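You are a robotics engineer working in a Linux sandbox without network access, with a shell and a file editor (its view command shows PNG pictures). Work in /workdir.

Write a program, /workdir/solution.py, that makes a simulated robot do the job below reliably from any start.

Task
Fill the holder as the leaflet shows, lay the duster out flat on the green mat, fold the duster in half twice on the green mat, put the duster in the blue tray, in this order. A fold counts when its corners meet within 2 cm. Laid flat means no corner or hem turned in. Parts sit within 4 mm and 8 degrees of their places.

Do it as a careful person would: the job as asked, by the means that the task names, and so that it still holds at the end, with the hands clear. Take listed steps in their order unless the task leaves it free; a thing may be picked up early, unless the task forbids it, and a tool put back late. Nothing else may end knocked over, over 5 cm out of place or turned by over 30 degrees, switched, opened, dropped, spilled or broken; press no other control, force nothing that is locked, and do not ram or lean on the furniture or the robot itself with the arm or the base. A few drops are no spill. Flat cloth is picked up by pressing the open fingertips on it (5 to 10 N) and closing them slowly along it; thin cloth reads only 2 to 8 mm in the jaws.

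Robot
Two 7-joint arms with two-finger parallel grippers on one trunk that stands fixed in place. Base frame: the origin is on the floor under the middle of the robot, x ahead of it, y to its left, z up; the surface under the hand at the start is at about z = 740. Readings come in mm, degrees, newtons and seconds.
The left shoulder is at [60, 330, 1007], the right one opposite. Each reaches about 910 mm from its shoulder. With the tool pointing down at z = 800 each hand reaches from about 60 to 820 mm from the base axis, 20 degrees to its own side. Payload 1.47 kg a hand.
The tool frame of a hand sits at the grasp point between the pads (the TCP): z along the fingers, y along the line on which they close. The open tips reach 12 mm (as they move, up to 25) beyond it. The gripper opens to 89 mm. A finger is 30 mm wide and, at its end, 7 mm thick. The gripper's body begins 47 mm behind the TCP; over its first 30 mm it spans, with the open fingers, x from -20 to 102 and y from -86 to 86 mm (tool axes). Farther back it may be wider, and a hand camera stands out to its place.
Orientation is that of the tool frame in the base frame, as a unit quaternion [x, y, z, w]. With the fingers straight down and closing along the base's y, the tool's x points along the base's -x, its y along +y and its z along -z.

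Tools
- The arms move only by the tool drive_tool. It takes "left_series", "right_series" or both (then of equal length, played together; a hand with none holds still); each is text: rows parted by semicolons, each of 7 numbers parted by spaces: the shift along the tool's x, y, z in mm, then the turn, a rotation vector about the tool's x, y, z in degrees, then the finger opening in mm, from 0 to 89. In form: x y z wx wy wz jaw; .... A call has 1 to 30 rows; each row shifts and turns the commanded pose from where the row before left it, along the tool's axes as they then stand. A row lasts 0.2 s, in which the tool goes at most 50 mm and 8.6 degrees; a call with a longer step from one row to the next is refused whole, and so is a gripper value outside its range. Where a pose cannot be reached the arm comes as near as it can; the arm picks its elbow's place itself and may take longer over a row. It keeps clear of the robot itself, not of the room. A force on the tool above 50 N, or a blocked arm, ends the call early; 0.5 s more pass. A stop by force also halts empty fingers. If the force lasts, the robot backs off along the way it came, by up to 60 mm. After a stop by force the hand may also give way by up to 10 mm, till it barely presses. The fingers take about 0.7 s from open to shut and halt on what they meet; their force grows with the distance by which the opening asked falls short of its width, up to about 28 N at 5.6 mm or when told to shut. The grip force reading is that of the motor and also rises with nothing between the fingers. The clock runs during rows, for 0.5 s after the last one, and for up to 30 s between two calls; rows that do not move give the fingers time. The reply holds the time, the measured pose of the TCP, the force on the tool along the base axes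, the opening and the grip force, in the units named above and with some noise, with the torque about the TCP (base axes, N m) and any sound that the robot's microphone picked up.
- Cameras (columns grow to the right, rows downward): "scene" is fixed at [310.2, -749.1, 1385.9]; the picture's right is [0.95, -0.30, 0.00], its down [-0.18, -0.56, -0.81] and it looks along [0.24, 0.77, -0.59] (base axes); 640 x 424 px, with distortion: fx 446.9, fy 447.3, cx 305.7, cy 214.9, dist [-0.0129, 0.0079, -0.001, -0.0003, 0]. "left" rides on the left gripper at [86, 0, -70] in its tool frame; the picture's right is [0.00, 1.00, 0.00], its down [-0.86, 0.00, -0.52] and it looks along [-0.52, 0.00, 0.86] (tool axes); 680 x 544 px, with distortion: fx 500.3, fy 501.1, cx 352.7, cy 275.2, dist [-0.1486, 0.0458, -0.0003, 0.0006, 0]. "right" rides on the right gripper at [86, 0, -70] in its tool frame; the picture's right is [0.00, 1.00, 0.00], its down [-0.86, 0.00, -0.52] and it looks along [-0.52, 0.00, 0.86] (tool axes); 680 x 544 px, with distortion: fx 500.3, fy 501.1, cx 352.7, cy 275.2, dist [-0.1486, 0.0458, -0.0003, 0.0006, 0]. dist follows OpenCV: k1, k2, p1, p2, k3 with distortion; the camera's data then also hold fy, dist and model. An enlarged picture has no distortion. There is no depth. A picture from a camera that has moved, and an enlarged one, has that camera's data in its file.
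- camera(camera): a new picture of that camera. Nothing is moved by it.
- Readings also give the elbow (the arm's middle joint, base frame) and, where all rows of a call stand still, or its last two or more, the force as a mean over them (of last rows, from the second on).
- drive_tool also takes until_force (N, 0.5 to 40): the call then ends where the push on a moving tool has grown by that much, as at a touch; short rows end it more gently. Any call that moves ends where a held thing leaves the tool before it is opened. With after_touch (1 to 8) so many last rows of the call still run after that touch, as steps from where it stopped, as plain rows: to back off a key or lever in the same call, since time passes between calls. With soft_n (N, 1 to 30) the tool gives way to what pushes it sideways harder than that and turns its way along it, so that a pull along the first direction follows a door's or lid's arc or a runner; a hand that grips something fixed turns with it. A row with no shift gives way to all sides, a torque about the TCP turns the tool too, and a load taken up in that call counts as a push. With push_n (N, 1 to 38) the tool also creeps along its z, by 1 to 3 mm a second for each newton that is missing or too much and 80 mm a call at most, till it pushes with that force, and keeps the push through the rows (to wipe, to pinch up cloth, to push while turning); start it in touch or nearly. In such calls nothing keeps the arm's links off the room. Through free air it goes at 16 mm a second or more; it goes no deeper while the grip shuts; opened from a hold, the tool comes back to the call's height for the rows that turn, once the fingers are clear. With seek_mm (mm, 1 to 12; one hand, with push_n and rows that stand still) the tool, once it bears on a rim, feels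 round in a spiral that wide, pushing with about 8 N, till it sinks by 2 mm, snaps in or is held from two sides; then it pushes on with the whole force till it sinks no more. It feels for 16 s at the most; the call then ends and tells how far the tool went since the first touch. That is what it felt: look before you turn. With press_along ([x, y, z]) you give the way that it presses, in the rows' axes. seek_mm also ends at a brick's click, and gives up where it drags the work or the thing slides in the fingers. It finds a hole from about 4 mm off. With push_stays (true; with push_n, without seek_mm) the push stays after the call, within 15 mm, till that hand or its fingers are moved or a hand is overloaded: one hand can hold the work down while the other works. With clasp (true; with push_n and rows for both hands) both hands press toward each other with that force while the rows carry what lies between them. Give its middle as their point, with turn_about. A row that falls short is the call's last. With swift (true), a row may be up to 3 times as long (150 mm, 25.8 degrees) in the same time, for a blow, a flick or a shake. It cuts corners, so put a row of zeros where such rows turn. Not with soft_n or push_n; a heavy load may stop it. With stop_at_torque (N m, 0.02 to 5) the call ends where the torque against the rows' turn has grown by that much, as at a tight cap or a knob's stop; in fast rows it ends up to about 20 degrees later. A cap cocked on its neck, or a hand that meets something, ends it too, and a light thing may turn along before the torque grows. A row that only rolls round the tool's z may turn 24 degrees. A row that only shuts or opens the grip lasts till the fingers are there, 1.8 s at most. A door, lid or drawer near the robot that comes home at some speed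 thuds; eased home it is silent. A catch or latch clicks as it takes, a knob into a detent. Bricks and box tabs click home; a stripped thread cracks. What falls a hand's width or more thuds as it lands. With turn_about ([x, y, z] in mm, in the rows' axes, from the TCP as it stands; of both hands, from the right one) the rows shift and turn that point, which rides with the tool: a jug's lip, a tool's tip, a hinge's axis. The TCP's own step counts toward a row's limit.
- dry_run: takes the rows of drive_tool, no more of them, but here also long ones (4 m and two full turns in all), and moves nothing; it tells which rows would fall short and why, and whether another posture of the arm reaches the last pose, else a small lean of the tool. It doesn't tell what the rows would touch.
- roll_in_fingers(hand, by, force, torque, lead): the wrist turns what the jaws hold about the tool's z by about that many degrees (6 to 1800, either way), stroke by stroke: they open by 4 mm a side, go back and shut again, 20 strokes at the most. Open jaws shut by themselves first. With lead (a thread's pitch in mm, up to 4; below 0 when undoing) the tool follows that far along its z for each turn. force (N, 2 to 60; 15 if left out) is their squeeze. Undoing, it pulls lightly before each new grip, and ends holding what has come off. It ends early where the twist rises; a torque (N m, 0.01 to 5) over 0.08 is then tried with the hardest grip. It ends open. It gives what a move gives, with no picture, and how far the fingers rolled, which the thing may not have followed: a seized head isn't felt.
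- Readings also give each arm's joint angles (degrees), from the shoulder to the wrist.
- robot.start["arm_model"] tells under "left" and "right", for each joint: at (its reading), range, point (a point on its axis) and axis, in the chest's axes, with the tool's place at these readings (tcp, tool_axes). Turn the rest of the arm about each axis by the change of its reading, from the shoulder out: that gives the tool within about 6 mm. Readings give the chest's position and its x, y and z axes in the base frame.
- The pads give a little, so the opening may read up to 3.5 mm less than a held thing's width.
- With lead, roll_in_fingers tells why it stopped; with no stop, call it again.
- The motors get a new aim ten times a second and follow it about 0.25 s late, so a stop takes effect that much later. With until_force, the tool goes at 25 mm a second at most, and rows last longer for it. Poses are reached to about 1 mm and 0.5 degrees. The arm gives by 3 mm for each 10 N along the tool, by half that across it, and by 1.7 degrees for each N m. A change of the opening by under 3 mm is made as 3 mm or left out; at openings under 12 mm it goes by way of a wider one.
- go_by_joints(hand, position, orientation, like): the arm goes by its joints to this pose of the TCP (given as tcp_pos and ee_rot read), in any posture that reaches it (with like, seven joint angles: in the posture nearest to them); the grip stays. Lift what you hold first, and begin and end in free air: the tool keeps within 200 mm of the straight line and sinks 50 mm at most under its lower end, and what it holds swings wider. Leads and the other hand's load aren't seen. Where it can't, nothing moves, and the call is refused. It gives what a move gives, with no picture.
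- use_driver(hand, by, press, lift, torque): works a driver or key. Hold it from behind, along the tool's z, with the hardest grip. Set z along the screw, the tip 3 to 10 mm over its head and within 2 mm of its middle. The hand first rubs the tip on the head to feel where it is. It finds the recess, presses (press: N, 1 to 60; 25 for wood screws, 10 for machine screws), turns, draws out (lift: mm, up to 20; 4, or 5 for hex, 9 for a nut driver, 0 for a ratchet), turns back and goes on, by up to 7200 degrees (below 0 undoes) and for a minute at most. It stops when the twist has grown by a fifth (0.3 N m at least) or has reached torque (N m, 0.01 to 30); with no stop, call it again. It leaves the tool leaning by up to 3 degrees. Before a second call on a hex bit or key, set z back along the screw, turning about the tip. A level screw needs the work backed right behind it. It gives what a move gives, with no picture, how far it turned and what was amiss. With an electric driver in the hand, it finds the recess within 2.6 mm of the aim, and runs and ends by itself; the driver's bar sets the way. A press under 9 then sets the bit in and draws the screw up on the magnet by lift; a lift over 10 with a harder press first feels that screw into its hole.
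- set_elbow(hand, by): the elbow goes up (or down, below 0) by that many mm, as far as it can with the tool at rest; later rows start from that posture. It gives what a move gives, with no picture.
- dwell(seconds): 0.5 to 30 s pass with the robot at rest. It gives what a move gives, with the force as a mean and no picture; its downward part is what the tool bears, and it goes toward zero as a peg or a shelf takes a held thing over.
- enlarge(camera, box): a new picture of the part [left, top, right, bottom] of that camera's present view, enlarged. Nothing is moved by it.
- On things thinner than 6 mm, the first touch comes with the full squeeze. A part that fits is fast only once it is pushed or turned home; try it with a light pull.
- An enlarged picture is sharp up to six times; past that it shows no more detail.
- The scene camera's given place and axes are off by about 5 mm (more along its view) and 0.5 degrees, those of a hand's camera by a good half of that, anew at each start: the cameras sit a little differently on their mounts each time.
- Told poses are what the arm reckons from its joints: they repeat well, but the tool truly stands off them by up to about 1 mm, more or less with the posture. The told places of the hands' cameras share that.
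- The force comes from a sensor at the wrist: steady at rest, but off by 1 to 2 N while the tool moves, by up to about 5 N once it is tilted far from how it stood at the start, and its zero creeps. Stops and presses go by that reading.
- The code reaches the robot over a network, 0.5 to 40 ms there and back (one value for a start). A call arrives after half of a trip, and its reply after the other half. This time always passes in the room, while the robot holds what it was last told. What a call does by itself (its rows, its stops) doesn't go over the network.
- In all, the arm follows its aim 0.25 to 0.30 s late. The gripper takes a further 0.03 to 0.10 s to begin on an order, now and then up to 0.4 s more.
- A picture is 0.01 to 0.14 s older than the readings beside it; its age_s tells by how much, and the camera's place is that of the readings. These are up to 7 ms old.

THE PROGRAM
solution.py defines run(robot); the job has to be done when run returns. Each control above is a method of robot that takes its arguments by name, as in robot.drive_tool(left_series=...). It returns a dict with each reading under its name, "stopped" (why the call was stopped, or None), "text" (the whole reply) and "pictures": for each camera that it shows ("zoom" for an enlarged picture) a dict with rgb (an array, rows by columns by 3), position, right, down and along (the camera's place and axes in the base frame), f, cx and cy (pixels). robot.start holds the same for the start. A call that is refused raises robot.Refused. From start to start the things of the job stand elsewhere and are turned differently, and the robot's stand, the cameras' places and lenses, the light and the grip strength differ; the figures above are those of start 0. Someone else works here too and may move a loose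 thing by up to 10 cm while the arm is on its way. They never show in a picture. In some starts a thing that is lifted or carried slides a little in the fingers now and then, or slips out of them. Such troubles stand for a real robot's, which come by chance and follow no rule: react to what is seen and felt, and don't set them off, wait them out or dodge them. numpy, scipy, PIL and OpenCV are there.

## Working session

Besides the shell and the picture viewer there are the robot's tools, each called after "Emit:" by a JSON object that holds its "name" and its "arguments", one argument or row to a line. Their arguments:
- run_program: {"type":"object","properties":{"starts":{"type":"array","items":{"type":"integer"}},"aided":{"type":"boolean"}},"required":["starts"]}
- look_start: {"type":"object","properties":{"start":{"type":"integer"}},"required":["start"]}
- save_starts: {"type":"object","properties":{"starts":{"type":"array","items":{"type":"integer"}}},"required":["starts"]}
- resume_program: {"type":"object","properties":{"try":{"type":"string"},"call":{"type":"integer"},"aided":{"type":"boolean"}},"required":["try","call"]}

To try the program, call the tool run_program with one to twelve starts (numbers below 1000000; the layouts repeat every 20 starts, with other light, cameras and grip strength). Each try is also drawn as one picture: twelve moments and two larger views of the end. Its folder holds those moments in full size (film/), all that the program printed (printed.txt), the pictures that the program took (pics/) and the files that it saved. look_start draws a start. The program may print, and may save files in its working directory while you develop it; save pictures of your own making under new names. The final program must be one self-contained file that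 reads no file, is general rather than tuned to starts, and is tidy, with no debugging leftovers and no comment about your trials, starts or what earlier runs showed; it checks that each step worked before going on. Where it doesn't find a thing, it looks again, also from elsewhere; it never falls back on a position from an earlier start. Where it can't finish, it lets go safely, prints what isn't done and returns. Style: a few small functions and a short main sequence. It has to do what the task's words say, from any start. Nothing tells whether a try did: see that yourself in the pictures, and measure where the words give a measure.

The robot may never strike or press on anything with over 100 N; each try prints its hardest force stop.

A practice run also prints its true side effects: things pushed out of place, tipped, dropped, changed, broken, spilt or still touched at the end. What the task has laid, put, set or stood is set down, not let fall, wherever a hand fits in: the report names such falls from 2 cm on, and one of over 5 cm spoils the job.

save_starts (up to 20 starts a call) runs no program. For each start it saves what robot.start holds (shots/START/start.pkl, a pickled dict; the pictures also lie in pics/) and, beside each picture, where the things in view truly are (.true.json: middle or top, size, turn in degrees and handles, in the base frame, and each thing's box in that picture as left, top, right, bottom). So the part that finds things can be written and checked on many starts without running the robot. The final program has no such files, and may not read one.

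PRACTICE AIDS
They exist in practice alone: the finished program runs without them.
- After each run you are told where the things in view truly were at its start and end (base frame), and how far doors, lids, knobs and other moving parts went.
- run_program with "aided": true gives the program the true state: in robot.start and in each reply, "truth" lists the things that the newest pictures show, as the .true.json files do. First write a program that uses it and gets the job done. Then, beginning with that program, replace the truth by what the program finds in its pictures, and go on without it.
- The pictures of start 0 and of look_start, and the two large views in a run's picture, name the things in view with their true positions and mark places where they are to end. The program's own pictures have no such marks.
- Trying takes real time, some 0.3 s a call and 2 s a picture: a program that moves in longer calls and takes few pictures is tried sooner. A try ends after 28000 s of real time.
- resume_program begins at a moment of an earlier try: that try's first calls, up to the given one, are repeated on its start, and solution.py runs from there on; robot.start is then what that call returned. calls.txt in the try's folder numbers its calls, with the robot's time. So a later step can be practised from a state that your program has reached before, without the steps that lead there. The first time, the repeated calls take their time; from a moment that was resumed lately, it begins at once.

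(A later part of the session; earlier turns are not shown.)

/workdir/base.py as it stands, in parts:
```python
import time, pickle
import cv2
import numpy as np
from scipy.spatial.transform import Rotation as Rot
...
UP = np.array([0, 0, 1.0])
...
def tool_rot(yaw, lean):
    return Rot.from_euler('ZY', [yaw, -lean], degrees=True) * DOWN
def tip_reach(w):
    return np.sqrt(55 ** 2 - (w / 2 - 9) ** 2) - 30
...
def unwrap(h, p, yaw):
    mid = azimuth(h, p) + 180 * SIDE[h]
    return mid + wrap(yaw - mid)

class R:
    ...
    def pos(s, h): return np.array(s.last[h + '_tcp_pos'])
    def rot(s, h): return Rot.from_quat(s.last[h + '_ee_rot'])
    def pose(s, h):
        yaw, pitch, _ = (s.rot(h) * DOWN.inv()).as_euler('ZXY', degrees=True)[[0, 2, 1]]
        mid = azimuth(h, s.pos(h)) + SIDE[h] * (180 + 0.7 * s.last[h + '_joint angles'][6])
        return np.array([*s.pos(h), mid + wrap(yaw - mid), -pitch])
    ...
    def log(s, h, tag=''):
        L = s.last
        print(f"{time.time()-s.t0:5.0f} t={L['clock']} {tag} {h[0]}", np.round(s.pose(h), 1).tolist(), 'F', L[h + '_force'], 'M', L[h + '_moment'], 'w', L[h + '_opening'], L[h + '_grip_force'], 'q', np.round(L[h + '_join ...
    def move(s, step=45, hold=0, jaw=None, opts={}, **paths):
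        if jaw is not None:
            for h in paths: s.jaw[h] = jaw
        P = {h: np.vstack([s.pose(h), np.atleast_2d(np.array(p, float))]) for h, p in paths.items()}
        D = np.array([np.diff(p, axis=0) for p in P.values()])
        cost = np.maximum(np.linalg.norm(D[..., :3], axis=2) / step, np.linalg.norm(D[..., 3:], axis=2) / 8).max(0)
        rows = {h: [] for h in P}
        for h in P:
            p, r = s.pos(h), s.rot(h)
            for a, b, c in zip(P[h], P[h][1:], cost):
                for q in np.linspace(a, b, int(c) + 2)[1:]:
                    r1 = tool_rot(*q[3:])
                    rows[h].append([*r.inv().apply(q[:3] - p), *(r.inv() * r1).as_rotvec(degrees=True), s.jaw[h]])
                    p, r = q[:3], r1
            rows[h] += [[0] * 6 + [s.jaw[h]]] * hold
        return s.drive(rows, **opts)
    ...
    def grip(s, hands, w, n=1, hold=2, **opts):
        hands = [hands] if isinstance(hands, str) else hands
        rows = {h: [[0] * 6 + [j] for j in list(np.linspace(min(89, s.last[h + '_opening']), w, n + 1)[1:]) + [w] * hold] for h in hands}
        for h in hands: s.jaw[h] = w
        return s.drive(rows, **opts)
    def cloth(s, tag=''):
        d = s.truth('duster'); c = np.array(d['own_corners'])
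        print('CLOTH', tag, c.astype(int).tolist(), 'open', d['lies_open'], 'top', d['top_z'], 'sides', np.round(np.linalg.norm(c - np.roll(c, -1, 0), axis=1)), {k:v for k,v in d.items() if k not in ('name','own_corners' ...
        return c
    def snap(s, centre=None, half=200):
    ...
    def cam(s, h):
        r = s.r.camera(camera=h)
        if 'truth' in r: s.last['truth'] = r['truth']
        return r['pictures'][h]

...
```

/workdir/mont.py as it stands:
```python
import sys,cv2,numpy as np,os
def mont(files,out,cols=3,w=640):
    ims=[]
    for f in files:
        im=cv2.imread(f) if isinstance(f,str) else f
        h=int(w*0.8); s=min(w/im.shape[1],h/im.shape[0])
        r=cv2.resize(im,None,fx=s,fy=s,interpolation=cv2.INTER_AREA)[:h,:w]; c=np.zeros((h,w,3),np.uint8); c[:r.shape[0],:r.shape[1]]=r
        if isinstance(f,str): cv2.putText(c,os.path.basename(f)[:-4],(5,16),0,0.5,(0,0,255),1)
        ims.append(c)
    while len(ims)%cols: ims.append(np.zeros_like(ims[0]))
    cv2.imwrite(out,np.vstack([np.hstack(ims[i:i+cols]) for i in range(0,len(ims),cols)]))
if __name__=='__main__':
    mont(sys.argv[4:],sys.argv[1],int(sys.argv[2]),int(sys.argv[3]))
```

```bash
cd /workdir; d=$(ls -d runs/* | tail -1); cat $d/printed.txt | cut -c1-330; python3 mont.py v/a.jpg 4 500 $(ls $d/pics/*.png | tail -n +4)
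```

```text
    5 t=4.8  r [507.7, -23.3, 968.7, -159.9, -30.1] F [0.1, -0.5, 0.4] M [0.09, 0.04, 0.07] w 58.1 0.0 q [25, -2, 11, 131, -18, 23, 31]  
    8 t=6.4  r [506.5, -24.3, 818.7, -160.0, -29.8] F [0.2, -0.4, 0.1] M [0.08, 0.03, 0.05] w 58.1 0.1 q [33, 18, -4, 131, -60, 4, 69]  
   11 t=7.7  r [506.6, -24.4, 819.0, -160.0, -29.8] F [0.1, -0.2, 0.3] M [0.06, 0.02, 0.04] w 33.7 28.1 q [33, 18, -4, 131, -60, 4, 69]  
   16 t=10.5  r [750.2, 118.0, 954.6, -160.2, -30.2] F [0.5, -0.3, -0.1] M [0.05, 0.11, 0.08] w 33.7 27.9 q [32, 67, 11, 27, -21, 58, 21]  {'right hand out of reach, approached as far as the arm can': 'row 10 (row 10: the arm is stretched; short by 12.0 mm and 0.0 degrees)'}
want [np.float64(760.2538071061289), np.float64(125.2776082385088), np.float64(851.1602540378444), -160, -30]
   19 t=12.0  r [759.6, 124.8, 849.0, -159.9, -30.0] F [0.5, -0.5, 0.1] M [0.07, 0.12, 0.08] w 33.7 28.1 q [32, 77, 10, 26, -21, 50, 21]  
   25 t=14.5  r [759.3, 125.8, 826.9, -159.9, -29.9] F [0.2, -0.7, 0.1] M [0.08, 0.02, 0.07] w 33.7 27.7 q [36, 80, -6, 24, -3, 48, 18] stopped in row 10 (right hand): the force on the tool changed by as much as was asked; the commanded pose now lies on the row's line, as far along as the tool got {'stopped in row 10 (right hand
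depth 18.260254037844447
   28 t=16.0  r [759.3, 125.8, 826.9, -159.9, -29.9] F [0.1, -0.4, 0.1] M [0.09, 0.02, 0.07] w 42.5 0.1 q [36, 80, -6, 24, -3, 48, 18]  
   29 t=17.1  r [758.8, 124.4, 881.1, -159.9, -30.1] F [0.2, -0.2, -0.9] M [0.1, -0.05, 0.03] w 42.5 0.1 q [36, 74, -6, 25, -2, 52, 16]  {'right hand out of reach, approached as far as the arm can': 'row 2 (row 2: the arm is stretched; short by 33.0 mm and 0.0 degrees)'}
{'name': 'spray bottle', 'centre': [766.0, 128.0, 807.0], 'size': [34.0, 34.0, 114.0], 'yaw': -139.0, 'tilt': 1, 'foot_top_z': [749.0, 864.0]} [764.95227021 126.98770896 768.5       ] {'name': 'wooden holder', 'centre': [735.0, 40.0, 755.0], 'size': [232.0, 58.0, 27.0], 'yaw': -109.0, 'tilt': 1, 'foot_top_z': [740.0, 770.0]}
   33 t=19.4  r [475.2, 132.5, 974.9, -159.7, -30.2] F [0.2, -0.3, 0.8] M [0.06, 0.07, 0.06] w 45.5 0.0 q [66, 13, -16, 110, -21, 33, 47]  
   35 t=21.0  r [476.6, 132.2, 824.2, -160.3, -30.1] F [-0.2, -0.2, 0.3] M [0.05, -0.01, 0.04] w 45.5 0.0 q [70, 30, -22, 115, -24, 13, 56]  
   38 t=22.5  r [476.7, 132.1, 824.3, -160.3, -30.1] F [0.0, -0.3, 0.3] M [0.05, 0.01, 0.04] w 21.5 28.0 q [70, 29, -22, 115, -24, 13, 56]  
   44 t=26.1  r [745.8, 82.4, 855.7, -160.1, -29.6] F [0.1, -0.5, -0.4] M [0.1, -0.01, 0.08] w 21.5 27.7 q [37, 57, -8, 60, 0, 34, 14]  
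want [np.float64(745.6032401555568), np.float64(82.72927233653954), np.float64(857.1602540378444), -160, -30]
   46 t=27.0  r [745.9, 82.4, 856.2, -160.1, -30.3] F [0.1, -0.2, 0.1] M [0.05, 0.04, 0.04] w 21.5 28.4 q [37, 57, -8, 61, 0, 32, 14]  
   49 t=28.4  r [745.6, 82.6, 850.1, -160.1, -30.3] F [0.3, -0.2, 0.5] M [0.05, 0.08, 0.05] w 21.5 28.1 q [37, 57, -8, 61, 0, 32, 15] stopped in row 5 (right hand): the force on the tool changed by as much as was asked; the commanded pose now lies on the row's line, as far along as the tool got {'stopped in row 5 (right hand)': 
depth 1.0602540378444019
   89 t=46.8  r [746.3, 83.6, 833.3, -159.6, -30.3] F [-0.4, -1.4, 6.9] M [0.1, 0.1, 0.07] w 21.5 28.2 q [36, 59, -8, 61, -1, 30, 14]  {'the right tool went since the first touch': [0.3, 0.5, -0.6]}
clock: 46.8
left_tcp_pos: [550.0, 311.8, 1010.3]
left_ee_rot: [-0.001, 1.0, 0.0, 0.001]
left_force: [0.6, 0.0, 0.0]
left_mean force: [0.57, 0.01, -0.11]
left_moment: [0.0, 0.1, 0.0]
left_opening: 88.8
left_grip_force: 0.1
left_joint angles: [105.5, -33.3, -85.8, 105.0, -33.8, 79.7, -152.7]
left_elbow: [151.9, 467.9, 1254.0]
right_tcp_pos: [746.3, 83.6, 833.3]
right_ee_rot: [0.95, 0.171, 0.257, -0.047]
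right_force: [-0.4, -1.4, 6.9]
right_mean force: [0.51, -0.86, 5.59]
right_moment: [0.1, 0.1, 0.07]
right_opening: 21.5
right_grip_force: 28.2
right_joint angles: [36.5, 59.1, -7.6, 61.2, -0.7, 30.4, 14.3]
right_elbow: [287.9, -170.2, 1113.0]
right joints allow a turn about the tool's z of: [180.0, -210.0]
the right tool went since the first touch: [0.3, 0.5, -0.6]
chest position: [-0.2, -0.1, 1006.9]
chest axes: [[1.0, 0.0, 0.0002], [0.0, 1.0, 0.0], [-0.0002, 0.0, 1.0]]
depth 17.86025403784447
   93 t=48.6  r [746.2, 83.8, 833.5, -159.6, -30.3] F [0.3, -0.4, 0.4] M [0.08, 0.07, 0.06] w 29.6 0.1 q [36, 59, -8, 61, -1, 30, 14]  
   96 t=50.5  r [745.1, 83.6, 955.3, -160.1, -30.0] F [0.3, -0.4, 0.7] M [0.08, 0.08, 0.06] w 29.6 0.1 q [36, 52, -8, 54, -1, 46, 14]  
{'name': 'glue stick', 'centre': [750.0, 85.0, 794.0], 'size': [22.0, 22.0, 88.0], 'yaw': 9.0, 'tilt': 2, 'foot_top_z': [750.0, 838.0]} [750.30170326  84.43937305 768.5       ] {'name': 'wooden holder', 'centre': [741.0, 38.0, 755.0], 'size': [232.0, 58.0, 27.0], 'yaw': -101.0, 'tilt': 2, 'foot_top_z': [740.0, 770.0]}
   98 t=53.0  r [478.5, 71.6, 945.4, -159.9, -30.0] F [0.0, -0.6, 0.6] M [0.09, 0.04, 0.07] w 68.8 0.0 q [62, 8, -16, 122, -25, 25, 46]  
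  101 t=54.6  r [477.1, 73.6, 795.0, -159.9, -30.0] F [0.0, -0.3, 0.5] M [0.07, 0.04, 0.05] w 68.8 0.1 q [66, 28, -24, 124, -36, 4, 63]  
  103 t=56.2  r [477.3, 73.5, 795.2, -159.9, -29.9] F [0.3, -0.5, 0.6] M [0.08, 0.07, 0.07] w 44.4 27.5 q [66, 28, -24, 124, -36, 4, 63]  
  108 t=59.5  r [728.7, 35.5, 826.5, -160.0, -30.1] F [0.1, -0.4, -0.2] M [0.07, 0.03, 0.05] w 44.4 27.7 q [34, 50, -7, 79, -1, 22, 12]  
want [np.float64(729.324832432699), np.float64(35.4533435565737), np.float64(827.1602540378444), -160, -30]
  110 t=60.4  r [730.2, 35.2, 826.0, -160.0, -30.1] F [0.1, -0.3, -0.4] M [0.06, 0.03, 0.05] w 44.4 27.5 q [34, 50, -7, 78, -1, 22, 12]  
  113 t=61.7  r [729.5, 36.0, 822.3, -160.0, -30.1] F [0.2, -0.3, 0.6] M [0.06, 0.05, 0.05] w 44.4 27.1 q [34, 51, -7, 78, -1, 22, 12] stopped in row 4 (right hand): the force on the tool changed by as much as was asked; the commanded pose now lies on the row's line, as far along as the tool got {'stopped in row 4 (right hand)':
depth -1.13974596215553
  143 t=78.8  r [730.3, 37.3, 822.1, -160.7, -30.1] F [-1.1, -1.0, 6.1] M [0.09, 0.2, 0.08] w 44.4 27.2 q [35, 51, -7, 78, -2, 22, 14]  {'the right tool went since the first touch': [0.4, 0.9, -0.2]}
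clock: 78.8
left_tcp_pos: [550.1, 311.7, 1010.2]
left_ee_rot: [-0.001, 1.0, 0.0, 0.001]
left_force: [0.4, 0.1, 0.0]
left_mean force: [0.36, 0.14, -0.08]
left_moment: [0.0, 0.06, 0.0]
left_opening: 88.8
left_grip_force: 0.1
left_joint angles: [105.5, -33.3, -85.8, 104.9, -33.8, 79.7, -152.7]
left_elbow: [153.0, 468.0, 1254.0]
right_tcp_pos: [730.3, 37.3, 822.1]
right_ee_rot: [0.952, 0.162, 0.256, -0.043]
right_force: [-1.1, -1.0, 6.1]
right_mean force: [0.12, -0.45, 5.79]
right_moment: [0.09, 0.2, 0.08]
right_opening: 44.4
right_grip_force: 27.2
right_joint angles: [34.6, 51.1, -7.1, 77.7, -1.5, 21.9, 13.5]
right_elbow: [277.9, -187.1, 1150.9]
right joints allow a turn about the tool's z of: [190.0, -220.0]
the right tool went since the first touch: [0.4, 0.9, -0.2]
chest position: [-0.2, -0.1, 1006.9]
chest axes: [[1.0, 0.0, 0.0002], [0.0, 1.0, 0.0], [-0.0002, 0.0, 1.0]]
depth -0.9397459621555981
  147 t=80.6  r [730.2, 37.2, 822.2, -160.7, -30.1] F [0.0, -0.6, 0.4] M [0.08, 0.04, 0.06] w 53.3 0.0 q [35, 51, -7, 78, -2, 22, 14]  
  149 t=82.6  r [729.7, 35.4, 946.0, -160.0, -30.0] F [0.3, -0.6, 0.4] M [0.11, 0.07, 0.08] w 53.3 0.1 q [34, 41, -6, 74, -2, 36, 11]  
{'name': 'grease pot', 'centre': [744.0, 37.0, 782.0], 'size': [45.0, 45.0, 48.0], 'yaw': 137.0, 'tilt': 32, 'foot_top_z': [745.0, 819.0]} [734.02329554  37.16344427 768.5       ] {'name': 'wooden holder', 'centre': [741.0, 38.0, 755.0], 'size': [232.0, 58.0, 27.0], 'yaw': -101.0, 'tilt': 2, 'foot_top_z': [740.0, 770.0]}
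  152 t=84.9  r [602.3, -134.3, 952.9, -160.0, -30.0] F [-0.3, -0.3, 0.3] M [0.07, -0.03, 0.04] w 53.3 0.0 q [26, 5, -6, 126, 2, 19, -1]  
  155 t=86.6  r [602.1, -133.3, 802.5, -160.0, -30.0] F [0.3, -0.3, 0.3] M [0.06, 0.06, 0.06] w 53.3 0.1 q [21, 24, 0, 130, 7, -4, -6]  
  157 t=88.2  r [602.1, -133.3, 802.6, -160.0, -30.0] F [0.1, -0.4, 0.7] M [0.06, 0.05, 0.05] w 27.8 28.3 q [21, 24, 0, 130, 7, -4, -6]  
  163 t=91.3  r [713.9, -15.7, 835.3, -160.0, -30.0] F [0.4, -0.3, 0.1] M [0.06, 0.08, 0.06] w 27.8 27.7 q [31, 42, -6, 92, 1, 17, 7]  
want [np.float64(714.0697202464697), np.float64(-14.659140950190091), np.float64(835.1602540378444), -160, -30]
  164 t=92.2  r [714.4, -14.5, 833.3, -160.0, -30.0] F [0.3, -0.6, 0.0] M [0.1, 0.06, 0.08] w 27.8 28.1 q [31, 42, -6, 91, 1, 17, 7]  
  167 t=93.5  r [714.9, -14.1, 829.9, -160.0, -30.0] F [0.4, -0.5, 0.8] M [0.11, 0.1, 0.08] w 27.8 27.9 q [31, 43, -6, 91, 1, 17, 7] stopped in row 4 (right hand): the force on the tool changed by as much as was asked; the commanded pose now lies on the row's line, as far along as the tool got {'stopped in row 4 (right hand)': "
depth -0.7397459621555527
  201 t=110.7  r [715.4, -13.7, 829.6, -161.1, -30.1] F [0.4, -0.3, 5.8] M [0.12, 0.18, 0.08] w 27.4 28.4 q [32, 43, -7, 91, 1, 16, 8]  {'the right tool went since the first touch': [0.6, 0.5, -0.2]}
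clock: 110.7
left_tcp_pos: [550.1, 311.8, 1010.2]
left_ee_rot: [-0.001, 1.0, 0.0, 0.001]
left_force: [0.4, 0.0, 0.2]
left_mean force: [0.31, 0.09, 0.19]
left_moment: [-0.01, 0.06, 0.0]
left_opening: 88.8
left_grip_force: 0.1
left_joint angles: [105.5, -33.3, -85.8, 104.9, -33.8, 79.7, -152.7]
left_elbow: [153.0, 468.0, 1254.0]
right_tcp_pos: [715.4, -13.7, 829.6]
right_ee_rot: [0.953, 0.158, 0.256, -0.046]
right_force: [0.4, -0.3, 5.8]
right_mean force: [0.37, -0.49, 5.92]
right_moment: [0.12, 0.18, 0.08]
right_opening: 27.4
right_grip_force: 28.4
right_joint angles: [31.7, 43.1, -6.6, 90.9, 0.9, 16.3, 8.4]
right_elbow: [265.9, -209.9, 1184.9]
right joints allow a turn about the tool's z of: [200.0, -220.0]
the right tool went since the first touch: [0.6, 0.5, -0.2]
chest position: [-0.2, -0.1, 1006.9]
chest axes: [[1.0, 0.0, 0.0001], [0.0, 1.0, 0.0], [-0.0001, 0.0, 1.0]]
depth -0.43974596215559814
  205 t=112.5  r [715.4, -14.0, 829.6, -161.0, -30.2] F [0.9, -0.6, 0.3] M [0.1, 0.13, 0.09] w 35.9 0.1 q [32, 43, -7, 91, 1, 16, 8]  
  206 t=113.6  r [713.9, -13.3, 953.8, -160.1, -29.8] F [0.3, -0.4, 0.1] M [0.08, 0.06, 0.07] w 35.9 0.1 q [32, 32, -7, 86, 0, 32, 8]  
{'name': 'oil bottle', 'centre': [807.0, -33.0, 761.0], 'size': [28.0, 28.0, 98.0], 'yaw': 24.0, 'tilt': 113, 'foot_top_z': [727.0, 796.0]} [718.76818335 -12.94904023 768.5       ] {'name': 'wooden holder', 'centre': [741.0, 38.0, 755.0], 'size': [232.0, 58.0, 27.0], 'yaw': -100.0, 'tilt': 2, 'foot_top_z': [740.0, 770.0]}
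  209 t=115.8  r [572.6, 79.5, 952.2, -160.2, -30.0] F [0.3, 0.1, 0.0] M [0.02, 0.05, 0.02] w 40.0 0.0 q [51, 20, -12, 105, -13, 28, 32]  
  212 t=118.1  r [572.2, 81.1, 803.1, -159.8, -29.9] F [0.6, -0.4, 0.5] M [0.07, 0.1, 0.07] w 40.0 0.1 q [52, 36, -15, 109, -17, 9, 38]  
  216 t=119.7  r [572.2, 81.1, 803.1, -159.8, -29.9] F [0.6, -0.4, 0.6] M [0.06, 0.09, 0.06] w 15.9 27.9 q [52, 36, -15, 109, -17, 9, 38]  
  221 t=122.6  r [700.8, -53.5, 835.7, -160.2, -30.1] F [0.4, -0.1, 0.0] M [0.05, 0.05, 0.05] w 15.9 27.7 q [27, 37, -4, 100, 0, 13, 5]  
want [np.float64(701.2214259137263), np.float64(-53.42540254976208), np.float64(835.1602540378444), -160, -30]
  222 t=123.6  r [701.0, -53.7, 832.6, -159.9, -30.2] F [0.6, -0.6, -0.1] M [0.11, 0.08, 0.08] w 15.9 27.9 q [26, 38, -3, 100, 0, 12, 4]  
  226 t=124.7  r [701.8, -53.2, 830.3, -159.9, -29.7] F [0.4, -0.3, 0.6] M [0.08, 0.04, 0.06] w 15.9 27.5 q [27, 38, -4, 99, 0, 13, 5] stopped in row 3 (right hand): the force on the tool changed by as much as was asked; the commanded pose now lies on the row's line, as far along as the tool got {'stopped in row 3 (right hand)':
depth -1.13974596215553
  259 t=141.9  r [698.5, -54.7, 830.0, -160.0, -30.3] F [0.8, -2.1, 6.4] M [0.04, 0.07, 0.08] w 15.9 27.9 q [27, 37, -4, 101, -1, 12, 5]  {'the right tool went since the first touch': [-3.6, -1.2, -0.5]}
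clock: 141.9
left_tcp_pos: [550.1, 311.8, 1010.2]
left_ee_rot: [-0.001, 1.0, 0.0, 0.001]
left_force: [0.5, -0.1, -0.1]
left_mean force: [0.32, 0.0, -0.05]
left_moment: [0.01, 0.08, 0.0]
left_opening: 88.8
left_grip_force: 0.1
left_joint angles: [105.5, -33.3, -85.8, 105.0, -33.8, 79.7, -152.6]
left_elbow: [153.0, 468.0, 1254.0]
right_tcp_pos: [698.5, -54.7, 830.0]
right_ee_rot: [0.951, 0.168, 0.258, -0.044]
right_force: [0.8, -2.1, 6.4]
right_mean force: [0.31, -0.4, 5.99]
right_moment: [0.04, 0.07, 0.08]
right_opening: 15.9
right_grip_force: 27.9
right_joint angles: [26.9, 37.4, -3.8, 100.9, -0.6, 11.7, 5.1]
right_elbow: [256.9, -234.0, 1207.9]
right joints allow a turn about the tool's z of: [210.0, -220.0]
the right tool went since the first touch: [-3.6, -1.2, -0.5]
chest position: [-0.2, -0.1, 1006.9]
chest axes: [[1.0, 0.0, 0.0001], [0.0, 1.0, 0.0], [-0.0001, 0.0, 1.0]]
depth -0.8397459621555754
  262 t=143.7  r [698.4, -54.6, 829.7, -160.0, -30.3] F [1.0, -0.3, 0.1] M [0.07, 0.13, 0.07] w 24.1 0.0 q [27, 37, -4, 101, -1, 12, 5]  
  263 t=144.8  r [696.9, -53.8, 953.7, -160.1, -29.8] F [0.8, -0.6, 0.5] M [0.11, 0.13, 0.09] w 24.1 0.0 q [27, 26, -3, 96, -1, 28, 5]  
{'name': 'nozzle tube', 'centre': [704.0, -53.0, 801.0], 'size': [16.0, 16.0, 64.0], 'yaw': 13.0, 'tilt': 2, 'foot_top_z': [769.0, 834.0]} [705.91988902 -51.71530183 768.5       ] {'name': 'wooden holder', 'centre': [741.0, 38.0, 755.0], 'size': [232.0, 58.0, 27.0], 'yaw': -100.0, 'tilt': 2, 'foot_top_z': [740.0, 770.0]}
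  265 t=146.3  r [500.2, -50.0, 900.1, -159.6, -0.5] F [0.5, -0.1, 0.2] M [0.02, 0.08, 0.0] w 0.0 22.6 q [33, 13, 0, 112, 0, 54, 12]  
  266 t=147.5  r [500.0, -50.0, 775.0, -160.1, 0.2] F [0.5, -0.2, 0.2] M [0.04, 0.07, -0.02] w 0.0 22.8 q [32, 26, 0, 116, 0, 38, 13]  
  268 t=149.4  r [499.5, -50.5, 766.4, -160.1, 0.2] F [0.3, -0.6, 0.5] M [0.07, 0.08, 0.0] w 0.0 23.0 q [32, 27, 0, 117, 0, 36, 13] stopped in row 7 (right hand): the force on the tool changed by as much as was asked; the commanded pose now lies on the row's line, as far along as the tool got {'stopped in row 7 (right hand)': "t
  269 t=150.5  r [499.6, -50.5, 766.4, -160.1, 0.2] F [0.4, -0.4, 0.3] M [0.06, 0.07, 0.0] w 0.0 22.5 q [32, 27, 0, 116, 0, 36, 13]  
  272 t=151.9  r [499.8, -50.3, 766.3, -160.1, 0.1] F [-2.1, -2.1, 6.0] M [0.06, 0.08, -0.01] w 0.0 23.2 q [32, 27, 0, 117, 0, 36, 13]  
  272 t=153.0  r [499.8, -50.3, 766.3, -160.1, 0.1] F [-2.1, -2.2, 6.2] M [0.08, 0.08, 0.0] w 0.0 22.6 q [32, 27, 0, 117, 0, 36, 13]  
  274 t=154.2  r [499.8, -50.3, 766.3, -160.1, 0.1] F [-2.1, -2.3, 6.1] M [0.09, 0.08, 0.0] w 0.0 22.5 q [32, 27, 0, 117, 0, 36, 13]  
  275 t=155.5  r [499.8, -50.3, 766.3, -160.1, 0.1] F [-2.1, -2.2, 6.1] M [0.07, 0.07, 0.0] w 0.0 22.2 q [32, 27, 0, 117, 0, 36, 13]  
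  276 t=156.8  r [499.3, -50.2, 782.9, -160.1, 0.2] F [0.5, -0.6, 0.3] M [0.09, 0.08, 0.0] w 0.0 22.4 q [32, 25, 0, 116, 0, 39, 13]  
  278 t=158.8  r [499.9, -50.1, 899.7, -105.0, -0.3] F [0.4, -0.2, -0.1] M [0.04, 0.06, 0.0] w 45.5 0.1 q [24, 14, 10, 112, -3, 55, -41]  
  282 t=161.8  r [499.9, -50.6, 899.6, -15.1, -0.2] F [0.3, -0.5, 0.4] M [0.07, 0.04, 0.01] w 45.5 0.0 q [14, 15, 20, 111, -6, 56, -128]  
  285 t=164.3  r [400.0, -300.1, 1050.0, -90.2, -0.1] F [0.4, -0.4, 0.0] M [0.05, 0.07, 0.0] w 88.8 0.0 q [-3, -27, 6, 129, 3, 78, -88]  
```

View /workdir/v/a.jpg

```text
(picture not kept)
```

```bash
cd /workdir && python3 - <<'EOF'
s=open('base.py').read()
s=s.replace("import cv2\n","import cv2, builtins\ndef print(*a):\n    with open('log.txt','a') as f: builtins.print(*a,file=f)\n")
i=s.index("        print(f\"{time.time()-s.t0"); j=s.index("    def move(")
s=s[:i]+"""        print(f"{time.time()-s.t0:4.0f} t={L['clock']} {h[0]}", np.round(s.pose(h), 1).tolist(), 'F', L[h + '_force'], 'w', L[h + '_opening'], (L['stopped'] or '')[:70], {k: str(v)[:90] for k, v in L.items() if k not in ('stopped', 'text', 'clock', 'truth', 'pictures') and not k.startswith(('stopped','left_', 'right_', 'chest', 'left joints', 'right joints'))} or '')\n"""+s[j:]
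open('base.py','w').write(s)
EOF
cat > last.sh <<'EOF'
#!/bin/bash
# usage: last.sh cols width  : log + montage of the last run
cd /workdir; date; d=$(ls -d runs/* | tail -1); echo $d; cat $d/log.txt | cut -c1-260 | grep -E "${3:-.}"; tail -5 $d/printed.txt; python3 mont.py v/a.jpg ${1:-4} ${2:-450} $(ls $d/pics/*.png | grep -v '/000_')
EOF
chmod +x last.sh
cat base.py - > solution.py <<'EOF'
def pinch(b, h, p, yaw, lean=0, w=40, floor=742, push=6):
    z = tool_rot(yaw, lean).apply(UP)
    P = lambda dz: [*(np.array([p[0], p[1], floor + dz]) - z * tip_reach(w) + UP * 12 * abs(np.sin(np.radians(lean)))), yaw, lean]
    b.move(**{h: P(90)}, jaw=w)
    b.cam(h)
    b.move(**{h: P(12)})
    b.move(**{h: P(-4)}, step=4, opts=dict(until_force=4))
    b.cam(h)
    b.grip(h, 0, n=8, push_n=push, press_along=b.rot(h).inv().apply(-UP).tolist())
    b.cam(h)
def run(robot):
    b = R(robot)
    c = b.cloth()
    pinch(b, 'left', c[0] + [-15, 0, 0], 20, floor=740)
    b.move(left=b.pose('left') + [-30, 0, 150, 0, 0], step=25)
    b.cam('left'); b.cloth()
    b.move(left=[450, 250, 1200, 20, 0], step=25)
    b.move(left=[450, 100, 1200, 20, 0], step=25)
    b.snap([450, 100, 1000], 250); b.cloth()
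    b.move(right=[350, -300, 1000, -100, -45])
    b.move(right=[350, -300, 1000, -100, -90])
    b.cam('right'); b.cam('left')
    b.move(right=[300, -400, 1000, -100, -0])
    b.move(left=[[520, 330, 1170, 90, 0],[520, 200, 1040, 90, 0],[520, 0, 850, 90, 0],[520, -130, 790, 90, 0]], step=25)
    b.snap([520, 50, 750], 250); b.cloth()
    b.grip('left', 60)
    b.move(left=[[520, -130, 900, 90, 0],[520, 30, 1050, 180, -30]],jaw=89)
    b.cam('left'); b.cloth()
EOF
```

```text
(no output)
```

Emit:
{"name": "resume_program", "arguments": {
  "try": "003_start0",
  "call": 73,
  "aided": true
}}

```text
start 0: the program ran to its end; ended at 204 s after 24 calls; force stops 0; side effects: none; picture: runs/004_start0/film.png
truly, at the start (base frame, mm): wooden holder middle [735.0, 40.0, 755.0], turned -109.0 degrees; spray bottle middle [512.0, -22.0, 799.0], turned -138.0 degrees; glue stick middle [481.0, 134.0, 786.0], turned 9.0 degrees; grease pot middle [482.0, 75.0, 766.0], turned 149.0 degrees; oil bottle middle [607.0, -133.0, 791.0], turned 152.0 degrees; nozzle tube middle [577.0, 82.0, 774.0], turned 14.0 degrees; duster middle [469.0, 250.0, 759.0], its own corners [[576.0, 292.0, 756.0], [538.0, 220.0, 758.0], [364.0, 202.0, 741.0], [465.0, 319.0, 741.0]], 24% lying open; green mat top [547.0, 2.0, 742.0], turned -90.0 degrees; blue tray top [491.0, -302.0, 744.0], turned -92.0 degrees; blue tray middle [491.0, -302.0, 751.0], turned -92.0 degrees
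truly, at the end (base frame, mm): wooden holder middle [741.0, 38.0, 755.0], turned -100.0 degrees; spray bottle middle [760.0, 130.0, 807.0], turned -131.0 degrees; glue stick middle [751.0, 84.0, 794.0], turned 16.0 degrees; grease pot middle [744.0, 37.0, 782.0], turned 135.0 degrees; oil bottle middle [808.0, -54.0, 756.0], turned -54.0 degrees; nozzle tube middle [704.0, -53.0, 801.0], turned 13.0 degrees; duster middle [531.0, -8.0, 748.0], its own corners [[545.0, -191.0, 763.0], [554.0, 74.0, 749.0], [593.0, 159.0, 761.0], [447.0, 18.0, 743.0]], 43% lying open; green mat top [547.0, 2.0, 742.0], turned -90.0 degrees; blue tray top [491.0, -302.0, 744.0], turned -92.0 degrees; blue tray middle [491.0, -302.0, 751.0], turned -92.0 degrees
```

```bash
/workdir/last.sh 3 560
```

```text
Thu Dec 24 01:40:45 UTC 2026
runs/004_start0
CLOTH  [[576, 292, 756], [538, 220, 758], [364, 202, 741], [465, 319, 741]] open 0.24 top 811.0 sides [ 81. 176. 155. 115.] {'centre': [469.0, 250.0, 759.0]}
   2 t=165.7 l [560.3, 291.7, 853.9, 20.0, -0.2] F [0.2, 0.0, -0.1] w 39.6  
   5 t=166.6 l [562.1, 292.2, 775.8, 19.9, 0.2] F [0.3, -0.1, 0.4] w 39.6  
  10 t=168.1 l [561.3, 292.2, 764.4, 20.0, 0.1] F [0.3, 0.4, 1.1] w 39.6 stopped in row 4 (left hand): the force on the tool changed by as much 
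  41 t=176.9 l [561.7, 292.0, 764.8, 19.8, 0.1] F [0.2, 0.5, 6.6] w 2.2  
  53 t=178.9 l [531.4, 292.2, 912.1, 20.0, 0.0] F [0.4, 0.2, -0.3] w 2.2  
CLOTH  [[542, 296, 899], [564, 249, 741], [356, 193, 740], [455, 342, 742]] open 0.25 top 919.0 sides [166. 215. 179. 185.] {'centre': [473.0, 255.0, 783.0]}
  66 t=182.0 l [449.1, 248.8, 1199.7, 19.9, 0.1] F [0.4, 0.0, 0.1] w 2.2  
  73 t=183.9 l [450.7, 100.6, 1200.7, 20.0, 0.1] F [0.5, -0.3, 0.0] w 2.2  
CLOTH  [[462, 104, 1187], [456, 71, 946], [451, 66, 841], [394, 144, 983]] open 0.1 top 1206.0 sides [243. 105. 172. 219.] {'centre': [416.0, 81.0, 1021.0]}
  81 t=185.7 r [350.5, -300.3, 999.6, -100.1, -45.2] F [0.6, -0.5, 0.5] w 88.8  
  88 t=187.5 r [350.1, -300.3, 999.8, -100.2, -89.7] F [-0.1, -0.6, 0.5] w 88.8  
  98 t=190.5 r [300.0, -399.3, 1000.6, -99.8, 0.1] F [0.0, 0.0, 0.1] w 88.8  
 129 t=198.9 l [520.4, -129.6, 790.3, 90.0, 0.1] F [0.8, -0.3, 0.1] w 1.9  
CLOTH  [[520, -119, 777], [554, 74, 749], [593, 159, 762], [447, 18, 743]] open 0.41 top 794.0 sides [198.  94. 204. 159.] {'centre': [531.0, -7.0, 750.0]}
 135 t=200.5 l [520.4, -129.4, 790.4, 90.0, 0.1] F [0.7, -0.4, 0.1] w 59.9  
 139 t=204.2 l [520.6, 29.6, 1050.1, 180.1, -29.9] F [0.4, 0.3, -0.2] w 88.8  
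CLOTH  [[545, -191, 763], [554, 74, 749], [593, 159, 761], [447, 18, 743]] open 0.43 top 789.0 sides [266.  94. 204. 232.] {'centre': [531.0, -8.0, 748.0]}
```

View /workdir/v/a.jpg

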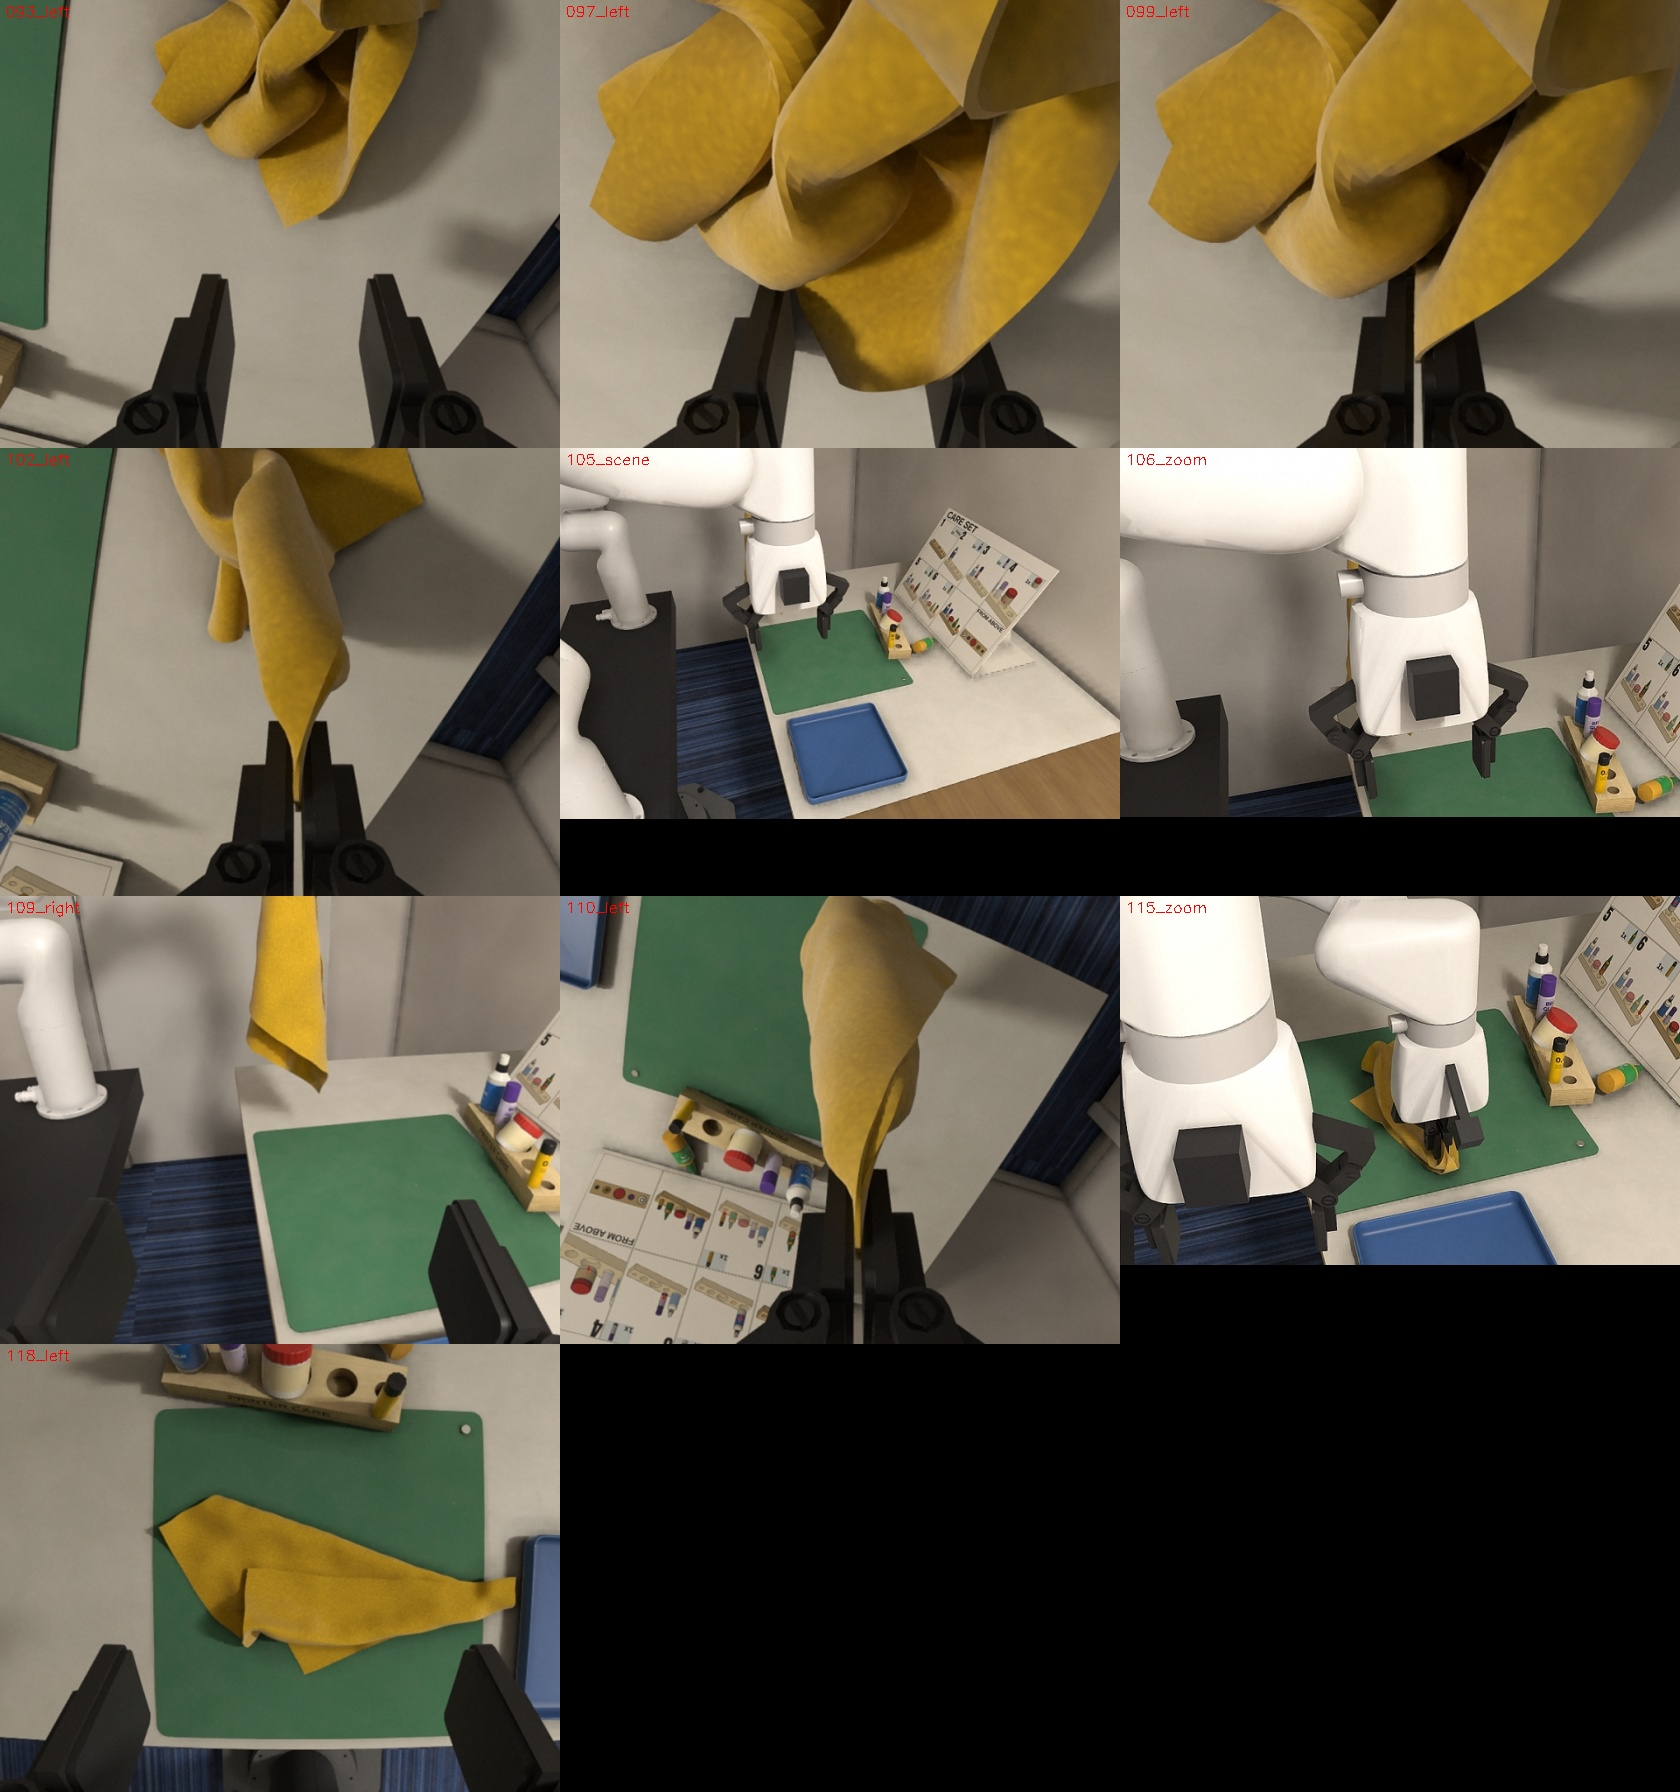

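```bash
cd /workdir && cat base.py - > solution.py <<'EOF'
def view(h, eye, yaw, lean=-31):
    p = np.array(eye, float) - tool_rot(yaw, lean).apply([86, 0, -70])
    return [*p, unwrap(h, p, yaw), lean]
def run(robot):
    b = R(robot); out = []
    T = {t['name']: t for t in robot.start['truth']}
    def shot(*hs):
        for h in hs:
            p = b.cam(h); p.update(tcp=b.pos(h), quat=b.rot(h).as_quat(), hand=h, jaw=b.last[h+'_opening'], q=b.last[h+'_joint angles']); out.append(p)
    b.move(left=view('left', [400, 220, 1250], 90), right=view('right', [400, -220, 1250], -90), hold=1); shot('left', 'right')
    b.move(left=view('left', [520, 190, 1290], 180), right=view('right', [520, -190, 1290], 180), hold=1); shot('left', 'right')
    d = np.array(T['duster']['centre']); m = np.array(T['green mat']['top']); H = np.array(T['wooden holder']['centre'])
    b.move(left=view('left', d + [0, 0, 300], 180), right=view('right', m + [0, -100, 420], -150, -20), hold=1); shot('left', 'right')
    b.move(left=view('left', d + [0, 50, 300], 180), right=view('right', [H[0] - 60, min(H[1], d[1] - 270), 1050], -160, -45), hold=1); shot('left', 'right')
    pickle.dump(dict(pics=out, truth=b.last['truth'] + robot.start['truth']), open('data.pkl', 'wb'))
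EOF
(sleep 20; top -b -n 1 | head -12 > /tmp/top.txt) > /dev/null 2>&1 &
```

```text
(no output)
```

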